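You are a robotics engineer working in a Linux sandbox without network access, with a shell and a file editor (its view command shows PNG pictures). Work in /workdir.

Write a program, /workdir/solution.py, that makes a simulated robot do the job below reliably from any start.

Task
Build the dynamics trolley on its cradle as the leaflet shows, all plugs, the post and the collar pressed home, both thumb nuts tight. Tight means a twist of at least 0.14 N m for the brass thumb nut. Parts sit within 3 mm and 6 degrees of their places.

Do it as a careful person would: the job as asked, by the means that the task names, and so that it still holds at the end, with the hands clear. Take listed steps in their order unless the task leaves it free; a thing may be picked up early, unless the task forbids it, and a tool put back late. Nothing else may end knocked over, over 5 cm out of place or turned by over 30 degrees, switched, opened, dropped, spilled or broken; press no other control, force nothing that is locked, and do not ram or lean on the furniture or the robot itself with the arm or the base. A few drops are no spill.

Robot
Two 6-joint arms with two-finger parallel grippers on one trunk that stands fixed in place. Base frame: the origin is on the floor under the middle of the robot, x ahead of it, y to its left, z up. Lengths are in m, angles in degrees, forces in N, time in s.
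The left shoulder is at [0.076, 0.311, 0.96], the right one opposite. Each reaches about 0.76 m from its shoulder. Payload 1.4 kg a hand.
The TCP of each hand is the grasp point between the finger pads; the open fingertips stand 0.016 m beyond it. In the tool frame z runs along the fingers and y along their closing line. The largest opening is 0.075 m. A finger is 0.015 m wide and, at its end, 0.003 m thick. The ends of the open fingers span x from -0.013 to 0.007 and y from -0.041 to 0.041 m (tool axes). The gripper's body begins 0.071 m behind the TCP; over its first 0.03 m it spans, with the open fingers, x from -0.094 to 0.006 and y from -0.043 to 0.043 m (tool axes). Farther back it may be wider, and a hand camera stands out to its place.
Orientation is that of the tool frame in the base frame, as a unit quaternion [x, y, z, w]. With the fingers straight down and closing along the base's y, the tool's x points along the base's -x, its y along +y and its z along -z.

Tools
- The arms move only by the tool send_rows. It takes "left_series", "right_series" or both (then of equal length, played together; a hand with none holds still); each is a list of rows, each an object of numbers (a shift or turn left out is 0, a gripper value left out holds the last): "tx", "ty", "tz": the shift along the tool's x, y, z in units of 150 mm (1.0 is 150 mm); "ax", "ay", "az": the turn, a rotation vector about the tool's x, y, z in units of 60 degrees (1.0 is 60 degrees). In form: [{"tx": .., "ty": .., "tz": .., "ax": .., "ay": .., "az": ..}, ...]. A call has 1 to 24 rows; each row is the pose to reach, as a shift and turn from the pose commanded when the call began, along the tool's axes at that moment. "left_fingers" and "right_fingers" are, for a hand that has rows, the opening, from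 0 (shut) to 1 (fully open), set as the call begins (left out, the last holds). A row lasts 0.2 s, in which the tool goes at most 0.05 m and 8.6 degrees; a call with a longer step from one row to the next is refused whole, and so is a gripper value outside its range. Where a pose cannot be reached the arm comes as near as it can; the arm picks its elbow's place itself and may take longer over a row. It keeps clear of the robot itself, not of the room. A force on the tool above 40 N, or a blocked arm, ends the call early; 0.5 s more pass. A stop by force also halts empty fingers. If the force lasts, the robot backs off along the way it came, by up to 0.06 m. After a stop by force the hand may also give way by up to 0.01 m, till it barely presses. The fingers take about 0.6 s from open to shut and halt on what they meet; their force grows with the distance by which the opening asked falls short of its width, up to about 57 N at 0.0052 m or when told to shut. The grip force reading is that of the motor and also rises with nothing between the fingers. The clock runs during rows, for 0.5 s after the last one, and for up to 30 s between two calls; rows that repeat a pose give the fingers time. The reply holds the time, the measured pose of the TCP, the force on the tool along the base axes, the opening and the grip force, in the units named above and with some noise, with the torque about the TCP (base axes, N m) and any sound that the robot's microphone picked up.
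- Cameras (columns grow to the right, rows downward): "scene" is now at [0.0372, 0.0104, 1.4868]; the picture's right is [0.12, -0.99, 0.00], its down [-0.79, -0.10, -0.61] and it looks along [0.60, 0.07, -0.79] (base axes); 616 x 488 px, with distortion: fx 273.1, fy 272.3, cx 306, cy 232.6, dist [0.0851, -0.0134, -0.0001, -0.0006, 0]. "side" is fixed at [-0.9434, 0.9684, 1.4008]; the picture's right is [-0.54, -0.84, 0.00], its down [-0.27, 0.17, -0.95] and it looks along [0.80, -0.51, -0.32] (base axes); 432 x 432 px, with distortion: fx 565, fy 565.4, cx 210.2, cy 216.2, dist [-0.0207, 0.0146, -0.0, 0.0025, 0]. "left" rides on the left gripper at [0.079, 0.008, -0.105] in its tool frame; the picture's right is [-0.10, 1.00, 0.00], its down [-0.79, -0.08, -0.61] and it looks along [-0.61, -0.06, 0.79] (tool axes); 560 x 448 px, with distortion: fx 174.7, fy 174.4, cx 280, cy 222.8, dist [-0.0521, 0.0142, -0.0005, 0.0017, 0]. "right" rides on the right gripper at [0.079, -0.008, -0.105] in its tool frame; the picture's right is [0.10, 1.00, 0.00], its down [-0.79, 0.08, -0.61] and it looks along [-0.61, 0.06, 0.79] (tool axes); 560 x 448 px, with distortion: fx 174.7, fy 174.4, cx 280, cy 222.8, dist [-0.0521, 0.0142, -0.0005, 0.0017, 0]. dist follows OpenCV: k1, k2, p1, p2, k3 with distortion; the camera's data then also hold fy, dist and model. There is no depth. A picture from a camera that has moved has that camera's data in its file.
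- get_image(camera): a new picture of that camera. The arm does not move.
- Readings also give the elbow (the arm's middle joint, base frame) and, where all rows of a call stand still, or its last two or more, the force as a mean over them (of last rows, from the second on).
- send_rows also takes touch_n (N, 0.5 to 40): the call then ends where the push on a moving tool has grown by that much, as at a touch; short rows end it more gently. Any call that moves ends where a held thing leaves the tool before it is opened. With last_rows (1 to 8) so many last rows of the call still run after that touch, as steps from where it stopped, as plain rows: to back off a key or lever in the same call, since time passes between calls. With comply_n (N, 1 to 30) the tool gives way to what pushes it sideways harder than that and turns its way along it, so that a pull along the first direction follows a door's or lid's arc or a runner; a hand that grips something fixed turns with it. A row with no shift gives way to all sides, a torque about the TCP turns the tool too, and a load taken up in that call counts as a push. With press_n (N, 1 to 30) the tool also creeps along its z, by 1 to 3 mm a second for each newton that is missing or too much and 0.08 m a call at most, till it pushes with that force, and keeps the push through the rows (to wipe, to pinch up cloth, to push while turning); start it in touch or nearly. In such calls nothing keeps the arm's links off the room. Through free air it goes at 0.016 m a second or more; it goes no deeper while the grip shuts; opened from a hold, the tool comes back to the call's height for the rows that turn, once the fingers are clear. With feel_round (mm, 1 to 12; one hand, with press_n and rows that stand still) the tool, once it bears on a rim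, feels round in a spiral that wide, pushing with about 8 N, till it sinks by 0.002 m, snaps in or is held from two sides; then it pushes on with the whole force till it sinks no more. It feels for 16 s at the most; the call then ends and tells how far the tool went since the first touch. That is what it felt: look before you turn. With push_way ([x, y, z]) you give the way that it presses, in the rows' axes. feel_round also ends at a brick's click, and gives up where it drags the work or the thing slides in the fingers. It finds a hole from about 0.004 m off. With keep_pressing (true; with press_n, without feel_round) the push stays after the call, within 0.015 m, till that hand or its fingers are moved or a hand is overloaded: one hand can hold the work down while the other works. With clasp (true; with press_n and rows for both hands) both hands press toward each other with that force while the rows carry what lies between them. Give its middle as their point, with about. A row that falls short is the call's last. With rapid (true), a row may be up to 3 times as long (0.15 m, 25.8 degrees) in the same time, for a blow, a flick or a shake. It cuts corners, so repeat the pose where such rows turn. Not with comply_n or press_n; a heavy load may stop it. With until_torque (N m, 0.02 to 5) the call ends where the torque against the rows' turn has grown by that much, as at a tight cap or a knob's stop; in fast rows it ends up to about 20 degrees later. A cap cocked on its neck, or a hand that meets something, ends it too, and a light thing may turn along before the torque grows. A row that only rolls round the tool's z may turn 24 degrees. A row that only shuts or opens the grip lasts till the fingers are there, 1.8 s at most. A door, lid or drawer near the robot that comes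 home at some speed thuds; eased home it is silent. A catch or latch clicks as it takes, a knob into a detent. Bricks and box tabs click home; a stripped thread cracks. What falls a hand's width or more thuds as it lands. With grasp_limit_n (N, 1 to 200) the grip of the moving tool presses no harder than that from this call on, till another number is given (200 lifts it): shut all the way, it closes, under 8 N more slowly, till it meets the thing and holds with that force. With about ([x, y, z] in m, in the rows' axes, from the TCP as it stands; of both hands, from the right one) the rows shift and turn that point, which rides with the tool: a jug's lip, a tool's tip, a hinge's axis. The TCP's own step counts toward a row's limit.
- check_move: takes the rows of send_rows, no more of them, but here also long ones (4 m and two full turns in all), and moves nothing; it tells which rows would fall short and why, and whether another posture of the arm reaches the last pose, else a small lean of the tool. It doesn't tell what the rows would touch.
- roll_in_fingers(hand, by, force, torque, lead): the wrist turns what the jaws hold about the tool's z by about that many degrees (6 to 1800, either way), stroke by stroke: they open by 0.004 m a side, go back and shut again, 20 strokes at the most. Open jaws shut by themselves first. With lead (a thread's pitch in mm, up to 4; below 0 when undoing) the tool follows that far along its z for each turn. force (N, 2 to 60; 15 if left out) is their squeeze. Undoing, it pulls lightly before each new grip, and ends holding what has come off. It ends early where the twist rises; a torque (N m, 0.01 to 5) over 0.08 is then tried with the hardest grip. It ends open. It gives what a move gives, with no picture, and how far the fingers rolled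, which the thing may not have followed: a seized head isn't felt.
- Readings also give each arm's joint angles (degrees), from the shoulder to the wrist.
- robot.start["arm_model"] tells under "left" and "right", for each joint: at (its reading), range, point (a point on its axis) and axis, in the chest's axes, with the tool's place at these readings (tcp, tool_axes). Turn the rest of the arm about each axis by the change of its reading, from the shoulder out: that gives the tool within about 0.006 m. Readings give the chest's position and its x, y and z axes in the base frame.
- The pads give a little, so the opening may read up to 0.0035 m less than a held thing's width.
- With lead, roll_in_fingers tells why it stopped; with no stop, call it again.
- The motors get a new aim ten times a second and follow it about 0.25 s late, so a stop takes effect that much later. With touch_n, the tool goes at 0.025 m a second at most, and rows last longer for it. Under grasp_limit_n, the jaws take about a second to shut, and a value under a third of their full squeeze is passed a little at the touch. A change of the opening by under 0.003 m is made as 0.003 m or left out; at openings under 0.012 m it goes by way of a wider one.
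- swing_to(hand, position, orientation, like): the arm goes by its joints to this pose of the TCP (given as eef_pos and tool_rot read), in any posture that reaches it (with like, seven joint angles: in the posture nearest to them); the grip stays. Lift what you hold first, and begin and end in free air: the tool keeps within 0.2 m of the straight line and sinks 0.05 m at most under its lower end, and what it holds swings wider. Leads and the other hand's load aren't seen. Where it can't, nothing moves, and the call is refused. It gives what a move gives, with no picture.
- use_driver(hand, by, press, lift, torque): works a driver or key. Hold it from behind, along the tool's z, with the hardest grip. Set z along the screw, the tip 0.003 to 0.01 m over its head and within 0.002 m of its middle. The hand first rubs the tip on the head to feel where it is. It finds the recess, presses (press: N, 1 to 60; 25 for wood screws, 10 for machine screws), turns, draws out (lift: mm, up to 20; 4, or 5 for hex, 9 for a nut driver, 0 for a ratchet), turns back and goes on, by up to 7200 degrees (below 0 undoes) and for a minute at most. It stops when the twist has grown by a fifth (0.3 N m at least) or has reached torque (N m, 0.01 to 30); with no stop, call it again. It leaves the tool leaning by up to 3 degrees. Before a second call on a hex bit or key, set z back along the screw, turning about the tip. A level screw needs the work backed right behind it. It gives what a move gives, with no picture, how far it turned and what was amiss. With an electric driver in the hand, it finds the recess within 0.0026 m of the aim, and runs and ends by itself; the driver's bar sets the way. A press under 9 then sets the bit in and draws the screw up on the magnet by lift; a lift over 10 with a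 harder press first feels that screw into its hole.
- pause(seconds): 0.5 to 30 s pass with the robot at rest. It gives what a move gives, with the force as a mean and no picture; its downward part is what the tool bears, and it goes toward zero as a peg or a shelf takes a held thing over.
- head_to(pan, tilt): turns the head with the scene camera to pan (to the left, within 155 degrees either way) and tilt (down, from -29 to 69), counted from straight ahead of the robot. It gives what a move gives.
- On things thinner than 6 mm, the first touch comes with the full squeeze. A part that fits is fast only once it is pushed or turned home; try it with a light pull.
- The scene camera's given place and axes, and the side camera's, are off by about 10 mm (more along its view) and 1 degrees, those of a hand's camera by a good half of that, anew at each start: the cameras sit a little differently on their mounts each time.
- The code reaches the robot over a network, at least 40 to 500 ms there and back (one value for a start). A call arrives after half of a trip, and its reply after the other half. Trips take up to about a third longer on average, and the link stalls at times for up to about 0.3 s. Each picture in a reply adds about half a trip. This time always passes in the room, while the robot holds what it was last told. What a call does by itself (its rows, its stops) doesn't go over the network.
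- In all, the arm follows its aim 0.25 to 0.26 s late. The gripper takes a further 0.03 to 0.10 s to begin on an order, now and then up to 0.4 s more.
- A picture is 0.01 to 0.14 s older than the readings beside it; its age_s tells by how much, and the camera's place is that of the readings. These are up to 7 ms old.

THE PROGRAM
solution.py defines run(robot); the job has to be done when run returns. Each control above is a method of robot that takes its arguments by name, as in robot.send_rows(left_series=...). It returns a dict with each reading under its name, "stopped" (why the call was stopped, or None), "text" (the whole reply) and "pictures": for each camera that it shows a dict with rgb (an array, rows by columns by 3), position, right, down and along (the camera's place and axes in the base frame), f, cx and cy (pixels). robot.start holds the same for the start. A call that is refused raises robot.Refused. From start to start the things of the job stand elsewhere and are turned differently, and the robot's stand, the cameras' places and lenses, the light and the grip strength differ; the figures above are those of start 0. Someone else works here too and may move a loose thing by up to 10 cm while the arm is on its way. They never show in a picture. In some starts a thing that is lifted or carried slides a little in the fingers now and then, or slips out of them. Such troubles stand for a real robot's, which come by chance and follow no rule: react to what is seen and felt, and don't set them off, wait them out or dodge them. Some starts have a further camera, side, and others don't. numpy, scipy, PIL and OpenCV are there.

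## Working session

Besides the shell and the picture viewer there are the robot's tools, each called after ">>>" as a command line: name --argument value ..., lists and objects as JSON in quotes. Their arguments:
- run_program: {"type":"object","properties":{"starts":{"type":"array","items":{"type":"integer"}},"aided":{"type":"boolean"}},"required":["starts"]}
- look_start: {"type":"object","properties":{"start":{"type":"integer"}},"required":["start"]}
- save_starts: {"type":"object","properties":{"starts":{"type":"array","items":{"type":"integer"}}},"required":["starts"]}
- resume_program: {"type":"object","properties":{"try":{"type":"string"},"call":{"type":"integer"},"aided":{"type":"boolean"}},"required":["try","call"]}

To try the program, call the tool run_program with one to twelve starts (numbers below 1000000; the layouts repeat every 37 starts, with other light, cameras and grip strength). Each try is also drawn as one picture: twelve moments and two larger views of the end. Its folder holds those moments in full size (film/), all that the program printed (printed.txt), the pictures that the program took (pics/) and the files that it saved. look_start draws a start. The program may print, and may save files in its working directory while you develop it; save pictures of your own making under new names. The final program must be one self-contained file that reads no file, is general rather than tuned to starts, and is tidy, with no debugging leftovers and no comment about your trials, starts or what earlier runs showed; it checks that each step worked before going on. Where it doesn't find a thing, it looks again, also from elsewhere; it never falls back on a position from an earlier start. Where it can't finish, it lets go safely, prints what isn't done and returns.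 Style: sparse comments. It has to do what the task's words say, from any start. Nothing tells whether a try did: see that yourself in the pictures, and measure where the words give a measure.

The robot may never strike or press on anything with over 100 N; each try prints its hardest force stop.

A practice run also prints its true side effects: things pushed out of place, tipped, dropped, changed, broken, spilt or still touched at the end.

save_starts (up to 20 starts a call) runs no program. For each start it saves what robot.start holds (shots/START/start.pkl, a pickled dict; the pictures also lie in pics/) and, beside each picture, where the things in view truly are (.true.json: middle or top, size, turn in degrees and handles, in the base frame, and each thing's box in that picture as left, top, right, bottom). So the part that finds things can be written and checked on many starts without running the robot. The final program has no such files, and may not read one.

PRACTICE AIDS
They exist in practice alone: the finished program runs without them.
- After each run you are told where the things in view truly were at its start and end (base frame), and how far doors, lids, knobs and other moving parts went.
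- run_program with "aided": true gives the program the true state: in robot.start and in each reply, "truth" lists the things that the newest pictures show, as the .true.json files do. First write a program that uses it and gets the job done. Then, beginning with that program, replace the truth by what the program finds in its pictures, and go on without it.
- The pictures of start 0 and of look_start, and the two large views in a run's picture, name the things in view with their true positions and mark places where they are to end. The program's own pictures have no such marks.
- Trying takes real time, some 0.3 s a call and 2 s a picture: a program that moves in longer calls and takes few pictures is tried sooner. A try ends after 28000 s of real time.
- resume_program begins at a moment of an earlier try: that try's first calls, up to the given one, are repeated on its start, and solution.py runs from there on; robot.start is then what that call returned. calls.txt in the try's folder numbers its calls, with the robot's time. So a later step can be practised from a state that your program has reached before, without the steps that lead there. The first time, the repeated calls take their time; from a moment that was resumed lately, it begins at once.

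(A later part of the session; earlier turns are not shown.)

>>> run_program --starts '[333,334,335,336,337,338,339,340,341,342,343,344]'

```text
start 333: the program ran to its end; ended at 2594 s after 1461 calls; force stops 0; side effects: none; picture: runs/049_start333/film.png
truly, at the start (base frame, m): wheel set middle [0.4, 0.535, 0.785], turned -93.0 degrees; wheel set middle [0.396, 0.458, 0.785], turned -93.0 degrees; ballast block middle [0.509, 0.515, 0.772], turned -93.0 degrees; trolley deck middle [0.571, 0.452, 0.779], turned -93.0 degrees; brass mass middle [0.447, -0.135, 0.776], turned 177.0 degrees; brass mass middle [0.444, -0.215, 0.776], turned 177.0 degrees; red mass middle [0.44, -0.295, 0.777], turned 177.0 degrees; timing card middle [0.578, -0.221, 0.789], turned -93.0 degrees; axle keeper middle [0.313, 0.451, 0.749], turned 100.0 degrees; brass thumb nut middle [0.372, -0.127, 0.769], turned 177.0 degrees; axle keeper middle [0.379, 0.3, 0.749], turned 7.0 degrees; brass thumb nut middle [0.37, -0.192, 0.769], turned 177.0 degrees; mass post middle [0.365, -0.297, 0.778], turned 177.0 degrees; grip collar middle [0.367, -0.247, 0.769], turned 177.0 degrees; card clip middle [0.517, -0.133, 0.773], turned -93.0 degrees; red buffer middle [0.51, -0.293, 0.766], turned -93.0 degrees
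truly, at the end (base frame, m): wheel set middle [0.538, 0.012, 0.786], turned 89.0 degrees; wheel set middle [0.538, 0.188, 0.786], turned 90.0 degrees; ballast block middle [0.538, 0.1, 0.789], turned -90.0 degrees; trolley deck middle [0.538, 0.101, 0.812], turned -90.0 degrees; brass mass middle [0.538, 0.101, 0.823], turned -149.0 degrees; brass mass middle [0.538, 0.1, 0.83], turned -149.0 degrees; red mass middle [0.538, 0.1, 0.839], turned -138.0 degrees; timing card middle [0.537, 0.19, 0.859], turned -89.0 degrees; axle keeper middle [0.537, 0.012, 0.792], turned 90.0 degrees; brass thumb nut middle [0.538, 0.152, 0.818], turned -174.0 degrees; axle keeper middle [0.538, 0.188, 0.792], turned 90.0 degrees; brass thumb nut middle [0.538, 0.048, 0.818], turned 131.0 degrees; mass post middle [0.538, 0.1, 0.836], turned -91.0 degrees; grip collar middle [0.538, 0.1, 0.852], turned -89.0 degrees; card clip middle [0.537, 0.191, 0.827], turned -90.0 degrees; red buffer middle [0.537, -0.03, 0.795], turned -90.0 degrees
The trolley is built.

start 334: the program ran to its end; ended at 2717 s after 1745 calls; force stops 0; side effects: none; picture: runs/049_start334/film.png
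truly, at the start (base frame, m): wheel set middle [0.32, 0.366, 0.785], turned -87.0 degrees; wheel set middle [0.323, 0.288, 0.785], turned -87.0 degrees; ballast block middle [0.43, 0.355, 0.772], turned -87.0 degrees; trolley deck middle [0.498, 0.298, 0.779], turned -87.0 degrees; brass mass middle [0.381, -0.284, 0.776], turned -176.0 degrees; brass mass middle [0.387, -0.364, 0.776], turned -176.0 degrees; red mass middle [0.393, -0.444, 0.777], turned -176.0 degrees; timing card middle [0.521, -0.354, 0.789], turned -86.0 degrees; axle keeper middle [0.243, 0.181, 0.749], turned 71.0 degrees; brass thumb nut middle [0.305, -0.285, 0.769], turned -176.0 degrees; axle keeper middle [0.357, 0.209, 0.764], turned -87.0 degrees; brass thumb nut middle [0.31, -0.35, 0.769], turned -176.0 degrees; mass post middle [0.318, -0.455, 0.778], turned -176.0 degrees; grip collar middle [0.315, -0.405, 0.769], turned -176.0 degrees; card clip middle [0.45, -0.274, 0.773], turned -86.0 degrees; red buffer middle [0.462, -0.433, 0.766], turned -86.0 degrees
truly, at the end (base frame, m): wheel set middle [0.438, -0.139, 0.786], turned 90.0 degrees; wheel set middle [0.439, 0.037, 0.786], turned -91.0 degrees; ballast block middle [0.438, -0.051, 0.789], turned -91.0 degrees; trolley deck middle [0.438, -0.051, 0.812], turned -91.0 degrees; brass mass middle [0.438, -0.051, 0.823], turned -151.0 degrees; brass mass middle [0.438, -0.051, 0.83], turned -135.0 degrees; red mass middle [0.439, -0.052, 0.839], turned -106.0 degrees; timing card middle [0.44, 0.038, 0.86], turned 89.0 degrees; axle keeper middle [0.439, 0.038, 0.792], turned -90.0 degrees; brass thumb nut middle [0.438, 0.002, 0.818], turned 94.0 degrees; axle keeper middle [0.437, -0.138, 0.792], turned -90.0 degrees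; brass thumb nut middle [0.438, -0.102, 0.818], turned -138.0 degrees; mass post middle [0.438, -0.051, 0.836], turned -121.0 degrees; grip collar middle [0.438, -0.051, 0.852], turned -20.0 degrees; card clip middle [0.44, 0.039, 0.827], turned -91.0 degrees; red buffer middle [0.437, -0.18, 0.795], turned -90.0 degrees
Fitting the keeper, attempt 1: the left arm fell short.
Fitting the keeper, attempt 2: the left arm fell short.
The trolley is built.

start 335: the program ran to its end; ended at 2844 s after 1709 calls; force stops 0; side effects: none; picture: runs/049_start335/film.png
truly, at the start (base frame, m): wheel set middle [0.524, 0.461, 0.785], turned -93.0 degrees; wheel set middle [0.519, 0.384, 0.785], turned -93.0 degrees; ballast block middle [0.632, 0.439, 0.772], turned -93.0 degrees; trolley deck middle [0.694, 0.375, 0.779], turned -93.0 degrees; brass mass middle [0.499, -0.173, 0.776], turned 176.0 degrees; brass mass middle [0.493, -0.253, 0.776], turned 176.0 degrees; red mass middle [0.488, -0.333, 0.777], turned 176.0 degrees; timing card middle [0.628, -0.262, 0.789], turned -94.0 degrees; axle keeper middle [0.484, 0.305, 0.764], turned -93.0 degrees; brass thumb nut middle [0.424, -0.163, 0.769], turned 176.0 degrees; axle keeper middle [0.544, 0.301, 0.764], turned -93.0 degrees; brass thumb nut middle [0.42, -0.228, 0.769], turned 176.0 degrees; mass post middle [0.413, -0.333, 0.778], turned 176.0 degrees; grip collar middle [0.416, -0.283, 0.769], turned 176.0 degrees; card clip middle [0.569, -0.173, 0.773], turned -94.0 degrees; red buffer middle [0.559, -0.332, 0.766], turned -94.0 degrees
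truly, at the end (base frame, m): wheel set middle [0.587, -0.038, 0.786], turned -91.0 degrees; wheel set middle [0.588, 0.138, 0.786], turned -91.0 degrees; ballast block middle [0.588, 0.05, 0.789], turned -91.0 degrees; trolley deck middle [0.588, 0.05, 0.812], turned -90.0 degrees; brass mass middle [0.588, 0.05, 0.823], turned -165.0 degrees; brass mass middle [0.588, 0.05, 0.83], turned -148.0 degrees; red mass middle [0.587, 0.05, 0.839], turned -148.0 degrees; timing card middle [0.587, 0.14, 0.859], turned -90.0 degrees; axle keeper middle [0.588, 0.138, 0.792], turned -90.0 degrees; brass thumb nut middle [0.588, 0.102, 0.818], turned -139.0 degrees; axle keeper middle [0.587, -0.038, 0.792], turned -90.0 degrees; brass thumb nut middle [0.588, -0.002, 0.818], turned 175.0 degrees; mass post middle [0.588, 0.05, 0.836], turned 166.0 degrees; grip collar middle [0.587, 0.05, 0.852], turned -124.0 degrees; card clip middle [0.587, 0.14, 0.827], turned 90.0 degrees; red buffer middle [0.587, -0.08, 0.795], turned -90.0 degrees
Fitting the keeper, attempt 1: the keeper is not where it was.
Fitting the clip, attempt 1: the left fingers missed the clip.
Fitting the clip, attempt 2: the left fingers missed the clip.
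The trolley is built.

start 336: the program ran to its end; ended at 3180 s after 1833 calls; force stops 0; side effects: none; picture: runs/049_start336/film.png
truly, at the start (base frame, m): wheel set middle [0.386, 0.495, 0.785], turned -92.0 degrees; wheel set middle [0.384, 0.417, 0.785], turned -92.0 degrees; ballast block middle [0.496, 0.476, 0.772], turned -92.0 degrees; trolley deck middle [0.559, 0.414, 0.779], turned -92.0 degrees; brass mass middle [0.427, -0.147, 0.776], turned -174.0 degrees; brass mass middle [0.435, -0.227, 0.776], turned -174.0 degrees; red mass middle [0.444, -0.306, 0.777], turned -174.0 degrees; timing card middle [0.569, -0.212, 0.789], turned -84.0 degrees; axle keeper middle [0.292, 0.38, 0.749], turned -90.0 degrees; brass thumb nut middle [0.352, -0.15, 0.769], turned -174.0 degrees; axle keeper middle [0.406, 0.571, 0.749], turned -172.0 degrees; brass thumb nut middle [0.358, -0.215, 0.769], turned -174.0 degrees; mass post middle [0.37, -0.319, 0.778], turned -174.0 degrees; grip collar middle [0.364, -0.27, 0.769], turned -174.0 degrees; card clip middle [0.496, -0.135, 0.773], turned -84.0 degrees; red buffer middle [0.513, -0.293, 0.766], turned -84.0 degrees
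truly, at the end (base frame, m): wheel set middle [0.488, 0.012, 0.786], turned 90.0 degrees; wheel set middle [0.488, 0.188, 0.786], turned 90.0 degrees; ballast block middle [0.488, 0.1, 0.789], turned -90.0 degrees; trolley deck middle [0.488, 0.1, 0.812], turned -90.0 degrees; brass mass middle [0.488, 0.1, 0.823], turned -147.0 degrees; brass mass middle [0.488, 0.1, 0.83], turned -151.0 degrees; red mass middle [0.488, 0.1, 0.839], turned -135.0 degrees; timing card middle [0.488, 0.19, 0.86], turned -90.0 degrees; axle keeper middle [0.488, 0.011, 0.792], turned -90.0 degrees; brass thumb nut middle [0.488, 0.151, 0.818], turned -137.0 degrees; axle keeper middle [0.488, 0.187, 0.793], turned -90.0 degrees; brass thumb nut middle [0.488, 0.047, 0.818], turned 167.0 degrees; mass post middle [0.488, 0.1, 0.836], turned -132.0 degrees; grip collar middle [0.488, 0.1, 0.852], turned -177.0 degrees; card clip middle [0.488, 0.19, 0.827], turned -90.0 degrees; red buffer middle [0.487, -0.03, 0.795], turned -90.0 degrees
The trolley is built.

start 337: the program ran to its end; ended at 2653 s after 1436 calls; force stops 0; side effects: none; picture: runs/049_start337/film.png
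truly, at the start (base frame, m): wheel set middle [0.376, 0.345, 0.785], turned -95.0 degrees; wheel set middle [0.369, 0.267, 0.785], turned -95.0 degrees; ballast block middle [0.484, 0.32, 0.772], turned -95.0 degrees; trolley deck middle [0.544, 0.255, 0.779], turned -95.0 degrees; brass mass middle [0.362, -0.297, 0.776], turned -174.0 degrees; brass mass middle [0.37, -0.376, 0.776], turned -174.0 degrees; red mass middle [0.379, -0.456, 0.777], turned -174.0 degrees; timing card middle [0.505, -0.362, 0.789], turned -84.0 degrees; axle keeper middle [0.333, 0.189, 0.764], turned -95.0 degrees; brass thumb nut middle [0.287, -0.3, 0.769], turned -174.0 degrees; axle keeper middle [0.393, 0.184, 0.764], turned -95.0 degrees; brass thumb nut middle [0.294, -0.365, 0.769], turned -174.0 degrees; mass post middle [0.305, -0.469, 0.778], turned -174.0 degrees; grip collar middle [0.3, -0.419, 0.769], turned -174.0 degrees; card clip middle [0.431, -0.284, 0.773], turned -84.0 degrees; red buffer middle [0.448, -0.443, 0.766], turned -84.0 degrees
truly, at the end (base frame, m): wheel set middle [0.437, -0.138, 0.786], turned 90.0 degrees; wheel set middle [0.439, 0.038, 0.786], turned -90.0 degrees; ballast block middle [0.438, -0.05, 0.789], turned -90.0 degrees; trolley deck middle [0.438, -0.05, 0.812], turned -90.0 degrees; brass mass middle [0.438, -0.05, 0.823], turned -150.0 degrees; brass mass middle [0.437, -0.05, 0.83], turned -134.0 degrees; red mass middle [0.437, -0.049, 0.839], turned -104.0 degrees; timing card middle [0.438, 0.041, 0.86], turned 90.0 degrees; axle keeper middle [0.439, 0.038, 0.792], turned -90.0 degrees; brass thumb nut middle [0.438, 0.002, 0.818], turned -47.0 degrees; axle keeper middle [0.437, -0.138, 0.792], turned -90.0 degrees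; brass thumb nut middle [0.437, -0.102, 0.818], turned -111.0 degrees; mass post middle [0.437, -0.049, 0.836], turned -106.0 degrees; grip collar middle [0.437, -0.049, 0.852], turned -123.0 degrees; card clip middle [0.438, 0.04, 0.827], turned -90.0 degrees; red buffer middle [0.437, -0.18, 0.795], turned -90.0 degrees
Fitting the ballast, attempt 1: the left arm stopped: stopped in row 6 (left hand): the held thing left the tool; the commanded pose is now the measured one.
Tightening the nut, attempt 1: the left arm stopped: stopped in row 2 (left hand): the held thing left the tool; the commanded pose is now the measured one.
Fitting the nut, attempt 1: the nut is not home.
The trolley is built.

start 338: the program ran to its end; ended at 1140 s after 763 calls; force stops 0; side effects: none; picture: runs/049_start338/film.png
truly, at the start (base frame, m): wheel set middle [0.398, 0.3, 0.785], turned -75.0 degrees; wheel set middle [0.418, 0.225, 0.785], turned -75.0 degrees; ballast block middle [0.508, 0.313, 0.772], turned -75.0 degrees; trolley deck middle [0.586, 0.272, 0.779], turned -75.0 degrees; brass mass middle [0.481, -0.326, 0.776], turned -179.0 degrees; brass mass middle [0.483, -0.406, 0.776], turned -179.0 degrees; red mass middle [0.484, -0.486, 0.777], turned -179.0 degrees; timing card middle [0.617, -0.404, 0.789], turned -89.0 degrees; axle keeper middle [0.41, 0.139, 0.764], turned -75.0 degrees; brass thumb nut middle [0.406, -0.323, 0.769], turned -179.0 degrees; axle keeper middle [0.314, 0.338, 0.749], turned -138.0 degrees; brass thumb nut middle [0.407, -0.388, 0.769], turned -179.0 degrees; mass post middle [0.409, -0.492, 0.778], turned -179.0 degrees; grip collar middle [0.408, -0.442, 0.769], turned -179.0 degrees;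 card clip middle [0.551, -0.32, 0.773], turned -89.0 degrees; red buffer middle [0.554, -0.479, 0.766], turned -89.0 degrees
truly, at the end (base frame, m): wheel set middle [0.531, -0.188, 0.789], turned -106.0 degrees; wheel set middle [0.538, -0.012, 0.786], turned -90.0 degrees; ballast block middle [0.538, -0.099, 0.789], turned -90.0 degrees; trolley deck middle [0.586, 0.272, 0.779], turned -75.0 degrees; brass mass middle [0.481, -0.326, 0.776], turned -179.0 degrees; brass mass middle [0.483, -0.406, 0.776], turned -179.0 degrees; red mass middle [0.484, -0.486, 0.777], turned -179.0 degrees; timing card middle [0.617, -0.404, 0.789], turned -89.0 degrees; axle keeper middle [0.537, -0.187, 0.795], turned -90.0 degrees; brass thumb nut middle [0.406, -0.323, 0.769], turned -179.0 degrees; axle keeper middle [0.314, 0.338, 0.749], turned -138.0 degrees; brass thumb nut middle [0.407, -0.388, 0.769], turned -179.0 degrees; mass post middle [0.409, -0.492, 0.778], turned -179.0 degrees; grip collar middle [0.408, -0.442, 0.769], turned -179.0 degrees; card clip middle [0.551, -0.32, 0.773], turned -89.0 degrees; red buffer middle [0.554, -0.479, 0.766], turned -89.0 degrees
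Fitting the ballast, attempt 1: the ballast is not where it was.
Fitting the keeper, attempt 1: the keeper is not home.
Fitting the keeper, attempt 2: the keeper is not home.
Fitting the keeper, attempt 3: the keeper is stuck.
Fitting the keeper, attempt 4: the keeper is not home.
Fitting the keeper, attempt 5: the keeper is not home.
Fitting the keeper, attempt 6: the keeper is stuck.
Fitting the keeper, attempt 7: the keeper is not home.
Fitting the keeper, attempt 8: the keeper is not home.
Fitting the keeper, attempt 9: the keeper is stuck.
Stopped: fitting the keeper failed. Not done: keeper, keeper, tow eye, buffer, deck, nut, nut, post, brass mass, brass mass, red mass, clip, collar, card

start 339: the program ran to its end; ended at 3382 s after 1970 calls; force stops 0; side effects: none; picture: runs/049_start339/film.png
truly, at the start (base frame, m): wheel set middle [0.423, 0.441, 0.785], turned -90.0 degrees; wheel set middle [0.423, 0.363, 0.785], turned -90.0 degrees; ballast block middle [0.533, 0.425, 0.772], turned -90.0 degrees; trolley deck middle [0.598, 0.365, 0.779], turned -90.0 degrees; brass mass middle [0.473, -0.185, 0.776], turned 180.0 degrees; brass mass middle [0.473, -0.265, 0.776], turned 180.0 degrees; red mass middle [0.473, -0.345, 0.777], turned 180.0 degrees; timing card middle [0.608, -0.265, 0.789], turned -90.0 degrees; axle keeper middle [0.403, 0.508, 0.749], turned -149.0 degrees; brass thumb nut middle [0.398, -0.18, 0.769], turned 180.0 degrees; axle keeper middle [0.549, 0.221, 0.749], turned -167.0 degrees; brass thumb nut middle [0.398, -0.245, 0.769], turned 180.0 degrees; mass post middle [0.398, -0.35, 0.778], turned 180.0 degrees; grip collar middle [0.398, -0.3, 0.769], turned 180.0 degrees; card clip middle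 [0.543, -0.18, 0.773], turned -90.0 degrees; red buffer middle [0.543, -0.34, 0.766], turned -90.0 degrees
truly, at the end (base frame, m): wheel set middle [0.537, -0.039, 0.786], turned 90.0 degrees; wheel set middle [0.538, 0.137, 0.786], turned 90.0 degrees; ballast block middle [0.538, 0.049, 0.789], turned -90.0 degrees; trolley deck middle [0.538, 0.05, 0.812], turned -89.0 degrees; brass mass middle [0.537, 0.05, 0.823], turned -164.0 degrees; brass mass middle [0.537, 0.05, 0.83], turned -150.0 degrees; red mass middle [0.537, 0.05, 0.839], turned -165.0 degrees; timing card middle [0.537, 0.141, 0.859], turned -89.0 degrees; axle keeper middle [0.537, 0.138, 0.792], turned 90.0 degrees; brass thumb nut middle [0.537, 0.101, 0.818], turned -139.0 degrees; axle keeper middle [0.537, -0.038, 0.792], turned -90.0 degrees; brass thumb nut middle [0.537, -0.003, 0.818], turned 176.0 degrees; mass post middle [0.538, 0.05, 0.835], turned 178.0 degrees; grip collar middle [0.538, 0.05, 0.852], turned -125.0 degrees; card clip middle [0.536, 0.14, 0.827], turned -89.0 degrees; red buffer middle [0.537, -0.08, 0.795], turned -90.0 degrees
Fitting the clip, attempt 1: the right arm is held up.
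The trolley is built.

start 340: the program ran to its end; ended at 2322 s after 1529 calls; force stops 0; side effects: none; picture: runs/049_start340/film.png
truly, at the start (base frame, m): wheel set middle [0.323, 0.441, 0.785], turned -90.0 degrees; wheel set middle [0.323, 0.363, 0.785], turned -90.0 degrees; ballast block middle [0.433, 0.425, 0.772], turned -90.0 degrees; trolley deck middle [0.498, 0.365, 0.779], turned -90.0 degrees; brass mass middle [0.359, -0.187, 0.776], turned 177.0 degrees; brass mass middle [0.355, -0.267, 0.776], turned 177.0 degrees; red mass middle [0.351, -0.347, 0.777], turned 177.0 degrees; timing card middle [0.49, -0.274, 0.789], turned -93.0 degrees; axle keeper middle [0.249, 0.23, 0.749], turned 123.0 degrees; brass thumb nut middle [0.284, -0.179, 0.769], turned 177.0 degrees; axle keeper middle [0.345, 0.223, 0.749], turned -169.0 degrees; brass thumb nut middle [0.281, -0.244, 0.769], turned 177.0 degrees; mass post middle [0.276, -0.348, 0.778], turned 177.0 degrees; grip collar middle [0.278, -0.298, 0.769], turned 177.0 degrees; card clip middle [0.429, -0.186, 0.773], turned -93.0 degrees; red buffer middle [0.421, -0.345, 0.766], turned -93.0 degrees
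truly, at the end (base frame, m): wheel set middle [0.437, -0.038, 0.786], turned 89.0 degrees; wheel set middle [0.439, 0.138, 0.786], turned 89.0 degrees; ballast block middle [0.438, 0.05, 0.789], turned -91.0 degrees; trolley deck middle [0.438, 0.05, 0.812], turned -91.0 degrees; brass mass middle [0.438, 0.05, 0.823], turned -166.0 degrees; brass mass middle [0.438, 0.049, 0.83], turned -151.0 degrees; red mass middle [0.438, 0.05, 0.839], turned -135.0 degrees; timing card middle [0.439, 0.141, 0.859], turned -91.0 degrees; axle keeper middle [0.439, 0.138, 0.792], turned 89.0 degrees; brass thumb nut middle [0.438, 0.102, 0.818], turned 102.0 degrees; axle keeper middle [0.437, -0.038, 0.792], turned 89.0 degrees; brass thumb nut middle [0.437, -0.002, 0.818], turned -94.0 degrees; mass post middle [0.438, 0.05, 0.835], turned 134.0 degrees; grip collar middle [0.438, 0.05, 0.852], turned 115.0 degrees; card clip middle [0.439, 0.14, 0.827], turned -91.0 degrees; red buffer middle [0.437, -0.08, 0.795], turned -91.0 degrees
The trolley is built.

start 341: the program ran to its end; ended at 2370 s after 1504 calls; force stops 0; side effects: none; picture: runs/049_start341/film.png
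truly, at the start (base frame, m): wheel set middle [0.378, 0.466, 0.785], turned -94.0 degrees; wheel set middle [0.373, 0.388, 0.785], turned -94.0 degrees; ballast block middle [0.487, 0.443, 0.772], turned -94.0 degrees; trolley deck middle [0.548, 0.379, 0.779], turned -94.0 degrees; brass mass middle [0.395, -0.198, 0.776], turned -169.0 degrees; brass mass middle [0.409, -0.276, 0.776], turned -169.0 degrees; red mass middle [0.424, -0.355, 0.777], turned -169.0 degrees; timing card middle [0.542, -0.252, 0.789], turned -79.0 degrees; axle keeper middle [0.338, 0.309, 0.764], turned -94.0 degrees; brass thumb nut middle [0.32, -0.206, 0.769], turned -169.0 degrees; axle keeper middle [0.398, 0.305, 0.764], turned -94.0 degrees; brass thumb nut middle [0.332, -0.27, 0.769], turned -169.0 degrees; mass post middle [0.351, -0.374, 0.778], turned -169.0 degrees; grip collar middle [0.342, -0.324, 0.769], turned -169.0 degrees; card clip middle [0.463, -0.18, 0.773], turned -79.0 degrees; red buffer middle [0.492, -0.337, 0.766], turned -79.0 degrees
truly, at the end (base frame, m): wheel set middle [0.487, -0.038, 0.786], turned 90.0 degrees; wheel set middle [0.489, 0.138, 0.786], turned 90.0 degrees; ballast block middle [0.488, 0.049, 0.789], turned -90.0 degrees; trolley deck middle [0.489, 0.05, 0.812], turned -90.0 degrees; brass mass middle [0.489, 0.05, 0.823], turned -150.0 degrees; brass mass middle [0.488, 0.05, 0.83], turned -135.0 degrees; red mass middle [0.488, 0.05, 0.839], turned -121.0 degrees; timing card middle [0.489, 0.14, 0.86], turned 89.0 degrees; axle keeper middle [0.489, 0.138, 0.792], turned 90.0 degrees; brass thumb nut middle [0.488, 0.102, 0.818], turned -102.0 degrees; axle keeper middle [0.487, -0.038, 0.792], turned 90.0 degrees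; brass thumb nut middle [0.488, -0.002, 0.818], turned 160.0 degrees; mass post middle [0.489, 0.05, 0.835], turned -153.0 degrees; grip collar middle [0.489, 0.05, 0.852], turned -178.0 degrees; card clip middle [0.489, 0.141, 0.827], turned -90.0 degrees; red buffer middle [0.487, -0.08, 0.795], turned -90.0 degrees
Fitting the wheel set, attempt 1: the left arm fell short.
The trolley is built.

start 342: the program ran to its end; ended at 3676 s after 2555 calls; force stops 0; side effects: tr clip is still touched; picture: runs/049_start342/film.png
truly, at the start (base frame, m): wheel set middle [0.448, 0.379, 0.785], turned -91.0 degrees; wheel set middle [0.446, 0.301, 0.785], turned -91.0 degrees; ballast block middle [0.557, 0.36, 0.772], turned -91.0 degrees; trolley deck middle [0.621, 0.299, 0.779], turned -91.0 degrees; brass mass middle [0.504, -0.232, 0.776], turned -173.0 degrees; brass mass middle [0.514, -0.312, 0.776], turned -173.0 degrees; red mass middle [0.525, -0.391, 0.777], turned -173.0 degrees; timing card middle [0.648, -0.294, 0.789], turned -83.0 degrees; axle keeper middle [0.414, 0.221, 0.764], turned -91.0 degrees; brass thumb nut middle [0.429, -0.237, 0.769], turned -173.0 degrees; axle keeper middle [0.431, 0.163, 0.749], turned 175.0 degrees; brass thumb nut middle [0.437, -0.301, 0.769], turned -173.0 degrees; mass post middle [0.451, -0.405, 0.778], turned -173.0 degrees; grip collar middle [0.444, -0.356, 0.769], turned -173.0 degrees; card clip middle [0.573, -0.218, 0.773], turned -83.0 degrees; red buffer middle [0.593, -0.376, 0.766], turned -83.0 degrees
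truly, at the end (base frame, m): wheel set middle [0.587, -0.089, 0.786], turned -88.0 degrees; wheel set middle [0.582, 0.087, 0.786], turned -88.0 degrees; ballast block middle [0.584, -0.001, 0.789], turned -88.0 degrees; trolley deck middle [0.585, -0.001, 0.812], turned -88.0 degrees; brass mass middle [0.585, -0.001, 0.823], turned -150.0 degrees; brass mass middle [0.585, -0.001, 0.83], turned -149.0 degrees; red mass middle [0.585, -0.001, 0.839], turned -133.0 degrees; timing card middle [0.648, -0.294, 0.789], turned -83.0 degrees; axle keeper middle [0.587, -0.089, 0.792], turned -88.0 degrees; brass thumb nut middle [0.582, 0.051, 0.818], turned 178.0 degrees; axle keeper middle [0.581, 0.087, 0.792], turned -88.0 degrees; brass thumb nut middle [0.585, -0.053, 0.818], turned -156.0 degrees; mass post middle [0.585, -0.001, 0.836], turned -133.0 degrees; grip collar middle [0.444, -0.356, 0.769], turned -173.0 degrees; card clip middle [0.583, 0.089, 0.828], turned -89.0 degrees; red buffer middle [0.588, -0.131, 0.795], turned -88.0 degrees
art)
  File "solution.py", line 2249, in insert
    return self.press_home(part)
           ~~~~~~~~~~~~~~~^^^^^^
  File "solution.py", line 2915, in press_home
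    r=super().press_home(part); s.say('HOME',part.name,part.snapped,s.state(part)); return r
  File "solution.py", line 2460, in press_home
    self.study([hand], part, *self.family(self.cradle))
    ~~~~~~~~~~^^^^^^^^^^^^^^^^^^^^^^^^^^^^^^^^^^^^^^^^^
  File "solution.py", line 2068, in study
    self.look(eye, *(body for body in others if body is not eye))
    ~~~~~~~~~^^^^^^^^^^^^^^^^^^^^^^^^^^^^^^^^^^^^^^^^^^^^^^^^^^^^
  File "solution.py", line 2873, in look
    sc=super().look(hand,*wanted); s.compare()
  File "solution.py", line 1028, in look
    return self.belief.see(picture, hand.camera, self.bodies(), wanted)
           ~~~~~~~~~~~~~~~^^^^^^^^^^^^^^^^^^^^^^^^^^^^^^^^^^^^^^^^^^^^^
  File "solution.py", line 801, in see
    scores.update(self.fit(picture, camera, bodies, group))
                  ~~~~~~~~^^^^^^^^^^^^^^^^^^^^^^^^^^^^^^^^
  File "solution.py", line 746, in fit
    saved, anchor, n = self.save(), group[0], len(self.cover)
                                    ~~~~~^^^
IndexError: list index out of range

start 343: the program ran to its end; ended at 3378 s after 2014 calls; force stops 0; side effects: none; picture: runs/049_start343/film.png
truly, at the start (base frame, m): wheel set middle [0.377, 0.474, 0.785], turned -92.0 degrees; wheel set middle [0.375, 0.396, 0.785], turned -92.0 degrees; ballast block middle [0.486, 0.455, 0.772], turned -92.0 degrees; trolley deck middle [0.55, 0.393, 0.779], turned -92.0 degrees; brass mass middle [0.39, -0.181, 0.776], turned -179.0 degrees; brass mass middle [0.391, -0.261, 0.776], turned -179.0 degrees; red mass middle [0.392, -0.341, 0.777], turned -179.0 degrees; timing card middle [0.526, -0.26, 0.789], turned -89.0 degrees; axle keeper middle [0.343, 0.316, 0.764], turned -92.0 degrees; brass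 thumb nut middle [0.315, -0.177, 0.769], turned -179.0 degrees; axle keeper middle [0.403, 0.314, 0.764], turned -92.0 degrees; brass thumb nut middle [0.316, -0.242, 0.769], turned -179.0 degrees; mass post middle [0.317, -0.347, 0.778], turned -179.0 degrees; grip collar middle [0.316, -0.297, 0.769], turned -179.0 degrees; card clip middle [0.46, -0.176, 0.773], turned -89.0 degrees; red buffer middle [0.462, -0.335, 0.766], turned -89.0 degrees
truly, at the end (base frame, m): wheel set middle [0.487, -0.038, 0.786], turned 90.0 degrees; wheel set middle [0.488, 0.138, 0.786], turned 90.0 degrees; ballast block middle [0.488, 0.05, 0.789], turned -90.0 degrees; trolley deck middle [0.488, 0.05, 0.812], turned -90.0 degrees; brass mass middle [0.39, -0.181, 0.776], turned -179.0 degrees; brass mass middle [0.391, -0.261, 0.776], turned -179.0 degrees; red mass middle [0.392, -0.341, 0.777], turned -179.0 degrees; timing card middle [0.526, -0.26, 0.789], turned -89.0 degrees; axle keeper middle [0.488, 0.137, 0.792], turned 90.0 degrees; brass thumb nut middle [0.488, 0.101, 0.818], turned 124.0 degrees; axle keeper middle [0.487, -0.038, 0.792], turned 90.0 degrees; brass thumb nut middle [0.487, -0.003, 0.818], turned -145.0 degrees; mass post middle [0.487, 0.025, 0.828], turned -179.0 degrees; grip collar middle [0.316, -0.297, 0.769], turned -179.0 degrees; card clip middle [0.46, -0.176, 0.773], turned -89.0 degrees; red buffer middle [0.487, -0.08, 0.796], turned -90.0 degrees
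Fitting the keeper, attempt 1: the keeper does not go in.
Fitting the post, attempt 1: the post has come out of its seat.
Fitting the post, attempt 2: the post is not home.
Fitting the post, attempt 3: the left fingers do not get to the post.
Fitting the post, attempt 4: the left fingers missed the post.
Fitting the post, attempt 5: the post was not found.
Fitting the post, attempt 6: the post was not found.
Fitting the post, attempt 7: the post was not found.
Fitting the post, attempt 8: the right fingers do not get to the post.
Fitting the post, attempt 9: the post was not found.
Stopped: fitting the post failed. Not done: post, brass mass, brass mass, red mass, clip, collar, card

start 344: the program ran to its end; ended at 2992 s after 1737 calls; force stops 1, the hardest at 40 N; side effects: none; picture: runs/049_start344/film.png
truly, at the start (base frame, m): wheel set middle [0.452, 0.443, 0.785], turned -77.0 degrees; wheel set middle [0.469, 0.367, 0.785], turned -77.0 degrees; ballast block middle [0.563, 0.452, 0.772], turned -77.0 degrees; trolley deck middle [0.64, 0.407, 0.779], turned -77.0 degrees; brass mass middle [0.524, -0.18, 0.776], turned 177.0 degrees; brass mass middle [0.519, -0.26, 0.776], turned 177.0 degrees; red mass middle [0.515, -0.34, 0.777], turned 177.0 degrees; timing card middle [0.654, -0.268, 0.789], turned -93.0 degrees; axle keeper middle [0.458, 0.281, 0.764], turned -77.0 degrees; brass thumb nut middle [0.449, -0.171, 0.769], turned 177.0 degrees; axle keeper middle [0.516, 0.295, 0.764], turned -77.0 degrees; brass thumb nut middle [0.445, -0.236, 0.769], turned 177.0 degrees; mass post middle [0.44, -0.341, 0.778], turned 177.0 degrees; grip collar middle [0.442, -0.291, 0.769], turned 177.0 degrees; card clip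 middle [0.594, -0.179, 0.773], turned -93.0 degrees; red buffer middle [0.585, -0.338, 0.766], turned -93.0 degrees
truly, at the end (base frame, m): wheel set middle [0.587, -0.038, 0.786], turned 90.0 degrees; wheel set middle [0.588, 0.138, 0.786], turned 90.0 degrees; ballast block middle [0.588, 0.05, 0.789], turned -90.0 degrees; trolley deck middle [0.588, 0.051, 0.812], turned -89.0 degrees; brass mass middle [0.587, 0.051, 0.823], turned -165.0 degrees; brass mass middle [0.587, 0.05, 0.83], turned -150.0 degrees; red mass middle [0.587, 0.051, 0.839], turned -150.0 degrees; timing card middle [0.585, 0.14, 0.86], turned -89.0 degrees; axle keeper middle [0.588, 0.138, 0.792], turned -90.0 degrees; brass thumb nut middle [0.588, 0.102, 0.818], turned -140.0 degrees; axle keeper middle [0.588, -0.038, 0.792], turned -90.0 degrees; brass thumb nut middle [0.588, -0.002, 0.818], turned 175.0 degrees; mass post middle [0.588, 0.051, 0.835], turned -149.0 degrees; grip collar middle [0.588, 0.051, 0.852], turned -147.0 degrees; card clip middle [0.586, 0.141, 0.827], turned 91.0 degrees; red buffer middle [0.588, -0.08, 0.796], turned -90.0 degrees
Fitting the wheel set, attempt 1: the wheel set is not home.
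Fitting the keeper, attempt 1: the keeper is not where it was.
Fitting the buffer, attempt 1: the buffer is stuck.
Fitting the clip, attempt 1: the left fingers missed the clip.
Fitting the collar, attempt 1: the collar is not where it was.
Fitting the card, attempt 1: the card is not home.
The trolley is built.
```

```bash
cd /workdir; ls runs | tail -13; du -sh /workdir; grep TROUBLE runs/049_*/log.txt | cut -c1-260
```

```text
048_start317
049_start333
049_start334
049_start335
049_start336
049_start337
049_start338
049_start339
049_start340
049_start341
049_start342
049_start343
049_start344
8.0G	/workdir
runs/049_start334/log.txt:#218 357s TROUBLE Trouble the left arm fell short send1124<jog1241<settle1232<settle2944<advance1950<approach1976<grasp1982<pick_up2664<bring2695<fit2776<act2925
runs/049_start334/log.txt:#227 376s TROUBLE Trouble the left arm fell short send1124<follow1137<follow2921<travel1196<approach1973<grasp1982<pick_up2664<bring2695<fit2776<act2925
runs/049_start335/log.txt:#215 339s TROUBLE Trouble the keeper is not where it was approach1979<grasp1982<pick_up2664<bring2695<fit2776<act2925
runs/049_start335/log.txt:#1427 2384s TROUBLE Trouble the left fingers missed the clip shut1936<close_on1964<close_on2962<hand_over2108<bring2700<fit2776<act2925
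runs/049_start335/log.txt:#1451 2412s TROUBLE Trouble the left fingers missed the clip shut1936<close_on1964<close_on2962<hand_over2108<bring2700<fit2776<act2925
runs/049_start337/log.txt:#119 218s TROUBLE Trouble the left arm stopped: stopped in row 6 (left hand): the held thing left the tool; the commanded pose is now the measured one send1121<follow1137<follow2921<travel1196<insert2242<bring2703<fit2776<act2925
runs/049_start337/log.txt:#798 1429s TROUBLE Trouble the left arm stopped: stopped in row 2 (left hand): the held thing left the tool; the commanded pose is now the measured one send1121<relax1129<shut1929<take_hold2614<tighten2628<<lambda>2784<act2925
runs/049_start337/log.txt:#906 1628s TROUBLE Trouble the nut is not home confirm2549<confirm2984<fit2778<act2925
runs/049_start338/log.txt:#114 193s TROUBLE Trouble the ballast is not where it was approach1979<grasp1982<pick_up2664<bring2695<fit2776<act2925
runs/049_start338/log.txt:#306 475s TROUBLE Trouble the keeper is not home confirm2549<confirm2984<fit2778<act2925
runs/049_start338/log.txt:#387 590s TROUBLE Trouble the keeper is not home confirm2549<confirm2984<fit2778<act2925
runs/049_start338/log.txt:#408 626s TROUBLE Trouble the keeper is stuck draw_out2008<draw_out2935<grasp1988<pick_up2664<bring2695<fit2776<act2925
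runs/049_start338/log.txt:#482 726s TROUBLE Trouble the keeper is not home confirm2549<confirm2984<fit2778<act2925
runs/049_start338/log.txt:#565 841s TROUBLE Trouble the keeper is not home confirm2549<confirm2984<fit2778<act2925
runs/049_start338/log.txt:#584 876s TROUBLE Trouble the keeper is stuck draw_out2008<draw_out2935<grasp1988<pick_up2664<bring2695<fit2776<act2925
runs/049_start338/log.txt:#657 972s TROUBLE Trouble the keeper is not home confirm2549<confirm2984<fit2778<act2925
runs/049_start338/log.txt:#738 1091s TROUBLE Trouble the keeper is not home confirm2549<confirm2984<fit2778<act2925
runs/049_start338/log.txt:#758 1130s TROUBLE Trouble the keeper is stuck draw_out2008<draw_out2935<grasp1988<pick_up2664<bring2695<fit2776<act2925
runs/049_start339/log.txt:#1739 2960s TROUBLE Trouble the right arm is held up follow1141<follow2921<travel1196<insert2242<bring2703<fit2776<act2925
runs/049_start341/log.txt:#117 184s TROUBLE Trouble the left arm fell short send1124<follow1137<follow2921<slide1152<slide_home2421<lower_home2427<lower_home2910<insert2250<bring2703<fit2776<act2925
runs/049_start342/log.txt:#699 954s TROUBLE Trouble the tow eye does not go in insert2255<bring2703<fit2776<act2925
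runs/049_start342/log.txt:#1054 1362s TROUBLE Trouble the tow eye does not go in insert2255<bring2703<fit2776<act2925
runs/049_start342/log.txt:#1393 1787s TROUBLE Trouble the tow eye does not go in insert2255<bring2703<fit2776<act2925
runs/049_start342/log.txt:#2555 3675s TROUBLE IndexError list index out of range fit746<see801<look1028<look2873<study2068<press_home2460<press_home2915<insert2249<bring2703<fit2776<act2925
runs/049_start343/log.txt:#459 648s TROUBLE Trouble the keeper does not go in insert2255<bring2703<fit2776<act2925
runs/049_start343/log.txt:#1416 2229s TROUBLE Trouble the post has come out of its seat press_home2463<press_home2915<insert2249<bring2703<fit2776<act2925
runs/049_start343/log.txt:#1664 2544s TROUBLE Trouble the post is not home confirm2549<confirm2984<fit2778<act2925
runs/049_start343/log.txt:#1690 2590s TROUBLE Trouble the left fingers do not get to the post close_on1963<close_on2962<grasp1982<pick_up2664<bring2695<fit2776<act2925
runs/049_start343/log.txt:#1708 2619s TROUBLE Trouble the left fingers missed the post shut1936<close_on1964<close_on2962<grasp1982<pick_up2664<bring2695<fit2776<act2925
runs/049_start343/log.txt:#1776 2787s TROUBLE Trouble the post was not found search1648<refind1664<bring2692<fit2776<act2925
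runs/049_start343/log.txt:#1839 2951s TROUBLE Trouble the post was not found search1648<refind1664<bring2692<fit2776<act2925
runs/049_start343/log.txt:#1909 3133s TROUBLE Trouble the post was not found search1648<refind1664<bring2692<fit2776<act2925
runs/049_start343/log.txt:#1948 3209s TROUBLE Trouble the right fingers do not get to the post close_on1963<close_on2962<grasp1982<pick_up2664<bring2695<fit2776<act2925
runs/049_start343/log.txt:#2012 3375s TROUBLE Trouble the post was not found search1648<refind1664<bring2692<fit2776<act2925
runs/049_start344/log.txt:#76 122s TROUBLE Trouble the wheel set is not home confirm2549<confirm2984<fit2778<act2925
runs/049_start344/log.txt:#230 392s TROUBLE Trouble the keeper is not where it was approach1979<grasp1982<pick_up2664<bring2695<fit2776<act2925
runs/049_start344/log.txt:#554 916s TROUBLE Trouble the buffer is stuck draw_out2008<draw_out2935<press_home2462<press_home2915<insert2249<bring2703<fit2776<act2925
runs/049_start344/log.txt:#1468 2505s TROUBLE Trouble the left fingers missed the clip shut1936<close_on1964<close_on2962<hand_over2108<bring2700<fit2776<act2925
runs/049_start344/log.txt:#1556 2653s TROUBLE Trouble the collar is not where it was approach1979<grasp1982<pick_up2664<bring2695<fit2776<act2925
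runs/049_start344/log.txt:#1708 2921s TROUBLE Trouble the card is not home confirm2549<confirm2984<fit2778<act2925
```

```bash
cd /workdir && head -90 runs/049_start338/log.txt | cut -c1-200
```

```text
#8 14s   look l board 0.60
#10 18s   look l cradle 0.63
#14 29s   look r board 0.70
#16 33s   look r cradle 0.55
#19 39s PLAN wheel set 3.4 [('r', 7, 55)] 9s
#22 50s   look r board 0.58 wheel set 0.69
#25 53s   look r board 0.66 wheel set 0.67
#32 62s   settle 1.20 in 4
#33 63s   closed 7.1/7.4 [1.2 0.1 -0.9][0.2 0.2 0.1]
#34 63s   look r board 0.44 wheel set 0.58
#42 83s   locate rl 0.65 moved [1.0 0.5 0.8][-0.3 -0.8 -0.6] T? 
#45 86s   locate rl 0.64 moved [0.5 0.1 0.1][-0.1 0.5 0.2] T? 
#49 92s   ready [2.3 1.0 14.7]0 T? F[-4 -1 1]
#50 93s   sunk [-0.8 -0.6 5.5]1 T? F[-5 -2 0]
#65 109s   swept 15 [-2.2 0.0 6.0]1 T? F[-1 -0 -1]
#67 110s   gauge 4.0 [-3.8 1.4 4.4]1 T? F[2 1 5]
#67 110s ENTER wheel set True [-3.8 1.4 4.4]1 T? F[2 1 5] lean 6
#70 113s   gauge 1.7 [-3.1 0.5 2.7]0 T? F[-1 0 6]
#71 114s HOME wheel set True [-0.8 -0.1 4.7]0 T? F[1 1 2]
#74 118s   look r cradle 0.53
#75 118s   look l cradle 0.48
#75 118s   locate rl 0.66 moved [-0.9 -1.2 3.6][2.7 -4.8 -0.5] T? 
#75 118s REVIEW wheel set 0.66 [-3.4 -0.3 3.0]6 T?
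#77 128s DONE 0 wheel set cpu 12
#80 134s PLAN wheel set 1.8 [('l', 7, 5)] 1s
#82 139s   look l board 0.71 wheel set 0.75
#84 142s   look l board 0.73 wheel set 0.75
#87 146s   closed 6.9/7.4 [0.8 -0.6 0.3][-0.0 0.4 -0.3]
#88 146s   look l board 0.71 wheel set 0.77
#94 160s   locate lr 0.62 moved [-0.5 0.0 0.0][-0.3 -0.3 0.8] T? 
#97 163s   locate lr 0.66 moved [0.0 0.0 -0.0][0.0 -0.0 0.1] T? 
#98 165s   ready [1.3 -0.4 12.5]1 T? F[1 1 2]
#99 166s   sunk [-0.2 1.2 1.7]0 T? F[0 0 0]
#100 166s   gauge 1.9 [-1.2 1.0 1.6]0 T? F[0 0 0]
#100 166s ENTER wheel set True [-1.2 1.0 1.6]0 T? F[0 0 0] lean 23
#103 169s   gauge 0.1 [-2.1 0.1 -1.0]0 T? F[5 -3 8]
#104 170s HOME wheel set True [-1.5 -0.9 0.8]0 T? F[-6 3 -1]
#107 174s   look l cradle 0.67
#108 174s   look r cradle 0.57
#108 174s   locate lr 0.70 moved [-0.7 0.3 -1.1][-0.6 0.4 0.9] T? 
#108 174s REVIEW wheel set 0.70 [-0.5 -0.2 0.2]1 T?
#109 180s DONE 1 wheel set cpu 18
#112 187s PLAN ballast 4.5 [('l', 60, 50)] 2s
#114 193s   look l board 0.88 ballast 0.20
#114 193s TROUBLE Trouble the ballast is not where it was approach1979<grasp1982<pick_up2664<bring2695<fit2776<act2925
Fitting the ballast, attempt 1: the ballast is not where it was.
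#119 202s   look l board 0.64 ballast 0.72
#121 206s   look l board 0.76 ballast 0.48
#121 206s   pins ballast kept
#121 206s PLAN ballast 5.7 [('l', 30, 60)] 2s
#123 211s   look l board 0.67 ballast 0.63
#126 214s   look l board 0.49 ballast 0.64
#133 223s   settle 1.89 in 4
#134 224s   closed 29.6/30.0 [1.4 -0.6 0.6][0.1 0.2 -0.5]
#135 224s   look l board 0.60 ballast 0.73
#143 242s   locate lr 0.60 moved [-0.7 0.2 -0.2][-0.7 0.4 1.1] T? 
#146 246s   locate lr 0.48 moved [0.3 0.0 -0.1][-0.7 0.2 -0.1] T? 
#146 246s   square [0.3 -0.4 0.2][1.6 -0.2 -1.5]
#148 250s   ready [0.1 1.4 16.8]6 T? F[1 0 -2]
#149 252s   sunk [-2.4 2.2 7.4]7 T? F[-4 1 0]
#156 259s   zigzag 7 [1.9 0.5 3.5]6 T? F[-10 5 -0]
#157 259s   gauge 3.5 [1.1 0.4 3.6]6 T? F[-10 5 -0]
#157 259s ENTER ballast True [1.1 0.4 3.6]6 T? F[-10 5 -0] lean 58
#160 263s   gauge 1.5 [-0.2 -1.2 0.8]1 T? F[-1 2 2]
#161 265s HOME ballast True [1.9 -1.2 3.4]1 T? F[1 -1 -3]
#164 268s   look l cradle 0.75
#165 268s   look r cradle 0.40
#165 268s   locate lr 0.43 moved [-1.1 0.3 -0.5][3.0 1.7 0.5] T? 
#165 268s REVIEW ballast 0.43 [1.9 0.6 0.1]3 T?
#167 279s DONE 2 ballast cpu 28
#171 288s PLAN keeper 2.8 [('r', 17, 30)] 2s
#174 297s   look r board 0.78 keeper 0.78
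#177 300s   look r board 0.77 keeper 0.71
#182 306s   closed 16.8/17.2 [-1.7 0.5 -0.5][0.3 0.1 -0.2]
#183 306s   look r board 0.81 keeper 0.65
#190 324s   locate rl 0.68 moved [0.5 -0.4 0.4][-0.4 -0.1 0.5] T? 
#193 327s   locate rl 0.51 moved [-0.1 -0.1 -0.2][-0.3 0.3 0.0] T? 
#196 332s   ready [1.8 0.3 15.6]1 T? F[0 -0 -0]
#197 333s   sunk [-1.1 -0.3 7.1]0 T? F[-4 0 2]
#214 351s   swept 17 [-1.1 -1.9 6.8]1 T? F[3 1 0]
#216 352s   gauge 4.9 [-3.6 -2.1 2.8]1 T? F[-2 0 8]
#216 352s ENTER keeper True [-3.6 -2.1 2.8]1 T? F[-2 0 8] lean 29
#219 361s   press [0 0 -11] [-2.8 -3.0 -1.9]1 T? F[3 1 16] [3 1 16]
#220 362s   press [0 0 -15] [-5.1 -2.4 -4.5]1 T? F[1 1 21] [1 1 21]
#221 363s   press [-1 3 -15] [-6.6 1.0 -4.7]1 T? F[1 -4 20] [1 -4 20]
#222 365s   press [1 -3 -15] [-4.4 -4.9 -4.8]1 T? F[-0 3 21] [-0 3 21]
#225 367s   locate r 0.65 moved [0.6 0.0 0.4][0.2 -1.5 0.3] T? 
#225 367s HOME keeper False [-1.0 -0.6 3.6]2 T? F[-1 -1 0]
#228 371s   look r cradle 0.51
#228 371s   locate r 0.67 moved [0.4 0.5 0.3][1.2 -1.1 -0.1] T? 
```

>>> save_starts --starts '[0]'

```text
shots/0: start.pkl, pics/000_scene.true.json, pics/000_right.true.json, pics/000_left.true.json, pics/000_side.true.json
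```

```bash
cd /workdir && tail -75 runs/049_start342/log.txt | head -45 | cut -c1-200; sed -n 1,58p src/e_belief.py
```

```text
#2500 3580s   look r cradle 0.55
#2501 3580s   look l cradle 0.42
#2501 3580s   locate rl 0.71 moved [0.5 1.2 -3.1][-0.2 0.6 -1.1] T? 
#2501 3580s REVIEW red mass 0.71 [0.8 0.4 1.3]1 T?
#2502 3588s DONE 13 red mass cpu 202
#2506 3596s PLAN clip 5.6 [('r', 30, 50)] 3s
#2508 3604s   look r board 0.75 clip 0.75
#2512 3608s   look r board 0.76 clip 0.74
#2517 3614s   closed 29.3/29.6 [-1.4 -1.8 -0.7][0.4 -0.2 0.0]
#2518 3614s   look r board 0.82 clip 0.52
#2525 3635s   locate rl 0.63 moved [0.2 -0.5 0.1][0.2 -0.2 1.8] T? 
#2528 3638s   locate rl 0.51 moved [-0.1 -0.1 0.1][-0.2 0.0 -0.1] T? 
#2535 3649s   settle 3.17 in 6
#2535 3649s   ready [0.4 1.7 21.7]2 T? F[-2 0 -0]
#2536 3650s   sunk [4.1 3.1 11.8]2 T? F[-7 -6 2]
#2545 3660s   swept 9 [6.1 -2.4 11.9]2 T? F[2 2 2]
#2547 3661s   gauge 5.7 [5.8 -2.0 4.6]3 T? F[-5 -4 8]
#2547 3661s ENTER clip True [5.8 -2.0 4.6]3 T? F[-5 -4 8] lean 48
#2549 3668s   press [0 0 -11] [3.9 -2.6 -0.6]4 T? F[-5 -2 15] [-5 -2 15]
#2550 3670s   press [0 0 -15] [3.4 -3.4 -7.0]5 T? F[-4 -2 19] [-4 -2 19]
#2551 3671s   press [-2 2 -15] [2.9 0.7 -6.1]5 T? F[-3 -6 22] [-3 -6 22]
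#2552 3672s   press [2 -2 -15] [9.8 -7.0 -5.2]5 T? F[-6 2 22] [-6 2 22]
#2555 3675s TROUBLE IndexError list index out of range fit746<see801<look1028<look2873<study2068<press_home2460<press_home2915<insert2249<bring2703<fit2776<act2925
Traceback (most recent call last):
  File "solution.py", line 2999, in run
    try: _run(Rec(robot))
         ~~~~^^^^^^^^^^^^
  File "solution.py", line 2813, in run
    builder.build()
    ~~~~~~~~~~~~~^^
  File "solution.py", line 2792, in build
    self.mount(*self.todo[0])
    ~~~~~~~~~~^^^^^^^^^^^^^^^
  File "solution.py", line 2930, in mount
    super().mount(name,*a); s.say('DONE',len(STEPS)-len(s.todo),name,f'cpu {time.process_time():.0f}')
    ~~~~~~~~~~~~~^^^^^^^^^
  File "solution.py", line 2782, in mount
    self.persist(f'fitting the {name}', fit)
    ~~~~~~~~~~~~^^^^^^^^^^^^^^^^^^^^^^^^^^^^
  File "solution.py", line 2928, in persist
    return super().persist(what,act)
           ~~~~~~~~~~~~~~~^^^^^^^^^^
  File "solution.py", line 2751, in persist
    return action(attempt)
  File "solution.py", line 2925, in act
def spread(shift, degrees):
    """Standard deviations of a pose, from a number or three for its shift and for its turn."""
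    return np.r_[np.ones(3) * shift, np.ones(3) * np.radians(degrees)]


class Belief:
    """One Kalman filter over all poses and over the errors of the arms and cameras."""

    def __init__(self):
        self.cover = np.zeros((0, 0))
        self.owners = []
        self.random = np.random.default_rng(0)

    def enrol(self, owner, sigma):
        n = len(self.cover)
        self.cover = np.pad(self.cover, (0, len(sigma)))
        self.cover[n:, n:] = np.diag(np.square(sigma))
        self.owners.append(owner)
        return slice(n, n + len(sigma))

    def nudge(self, change):
        for owner in self.owners:
            owner.nudge(change[owner.slot])

    def save(self):
        return self.cover.copy(), [(owner.parent, owner.local.copy()) for owner in self.owners]

    def restore(self, saved):
        self.cover = saved[0].copy()
        for owner, (parent, local) in zip(self.owners, saved[1]):
            owner.parent, owner.local = parent, local.copy()

    def between(self, body, other):
        """How the body's pose relative to the other follows the filter's state, in the body's frame."""
        return twist_map(inv(body.pose)) @ (body.twists() - other.twists())

    def doubt(self, body, other):
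        A = self.between(body, other)
        return A @ self.cover @ A.T

    def learn(self, A, gap, sigma):
        gain = np.linalg.solve(A @ self.cover @ A.T + np.diag(np.square(sigma)), A @ self.cover).T
        self.nudge(gain @ gap)
        self.cover -= gain @ A @ self.cover
        self.cover = (self.cover + self.cover.T) / 2

    def search(self, picture, camera, bodies, group, anchor):
        """Tries many poses of the group within its doubt; returns the best as a step in the anchor's frame."""
        scene = [(b.shape, b.pose) for b in bodies]
        wanted = [bodies.index(b) for b in group]
        frame, view, doubt = anchor.pose, camera.pose, self.doubt(anchor, camera)
        best, cloud, prior = np.eye(4), 1.7 * doubt, np.linalg.pinv(doubt, 1e-12)
        for blur, count in ((2.5, 3000), (1.6, 1500), (1.0, 900), (0.7, 500)):
            move = frame @ best @ inv(frame)
            for k in wanted:
                scene[k] = bodies[k].shape, move @ bodies[k].pose
            outline = Outline(picture, view, scene, wanted, 2.0, 1.6)
            if len(outline.uv) < 10:
```

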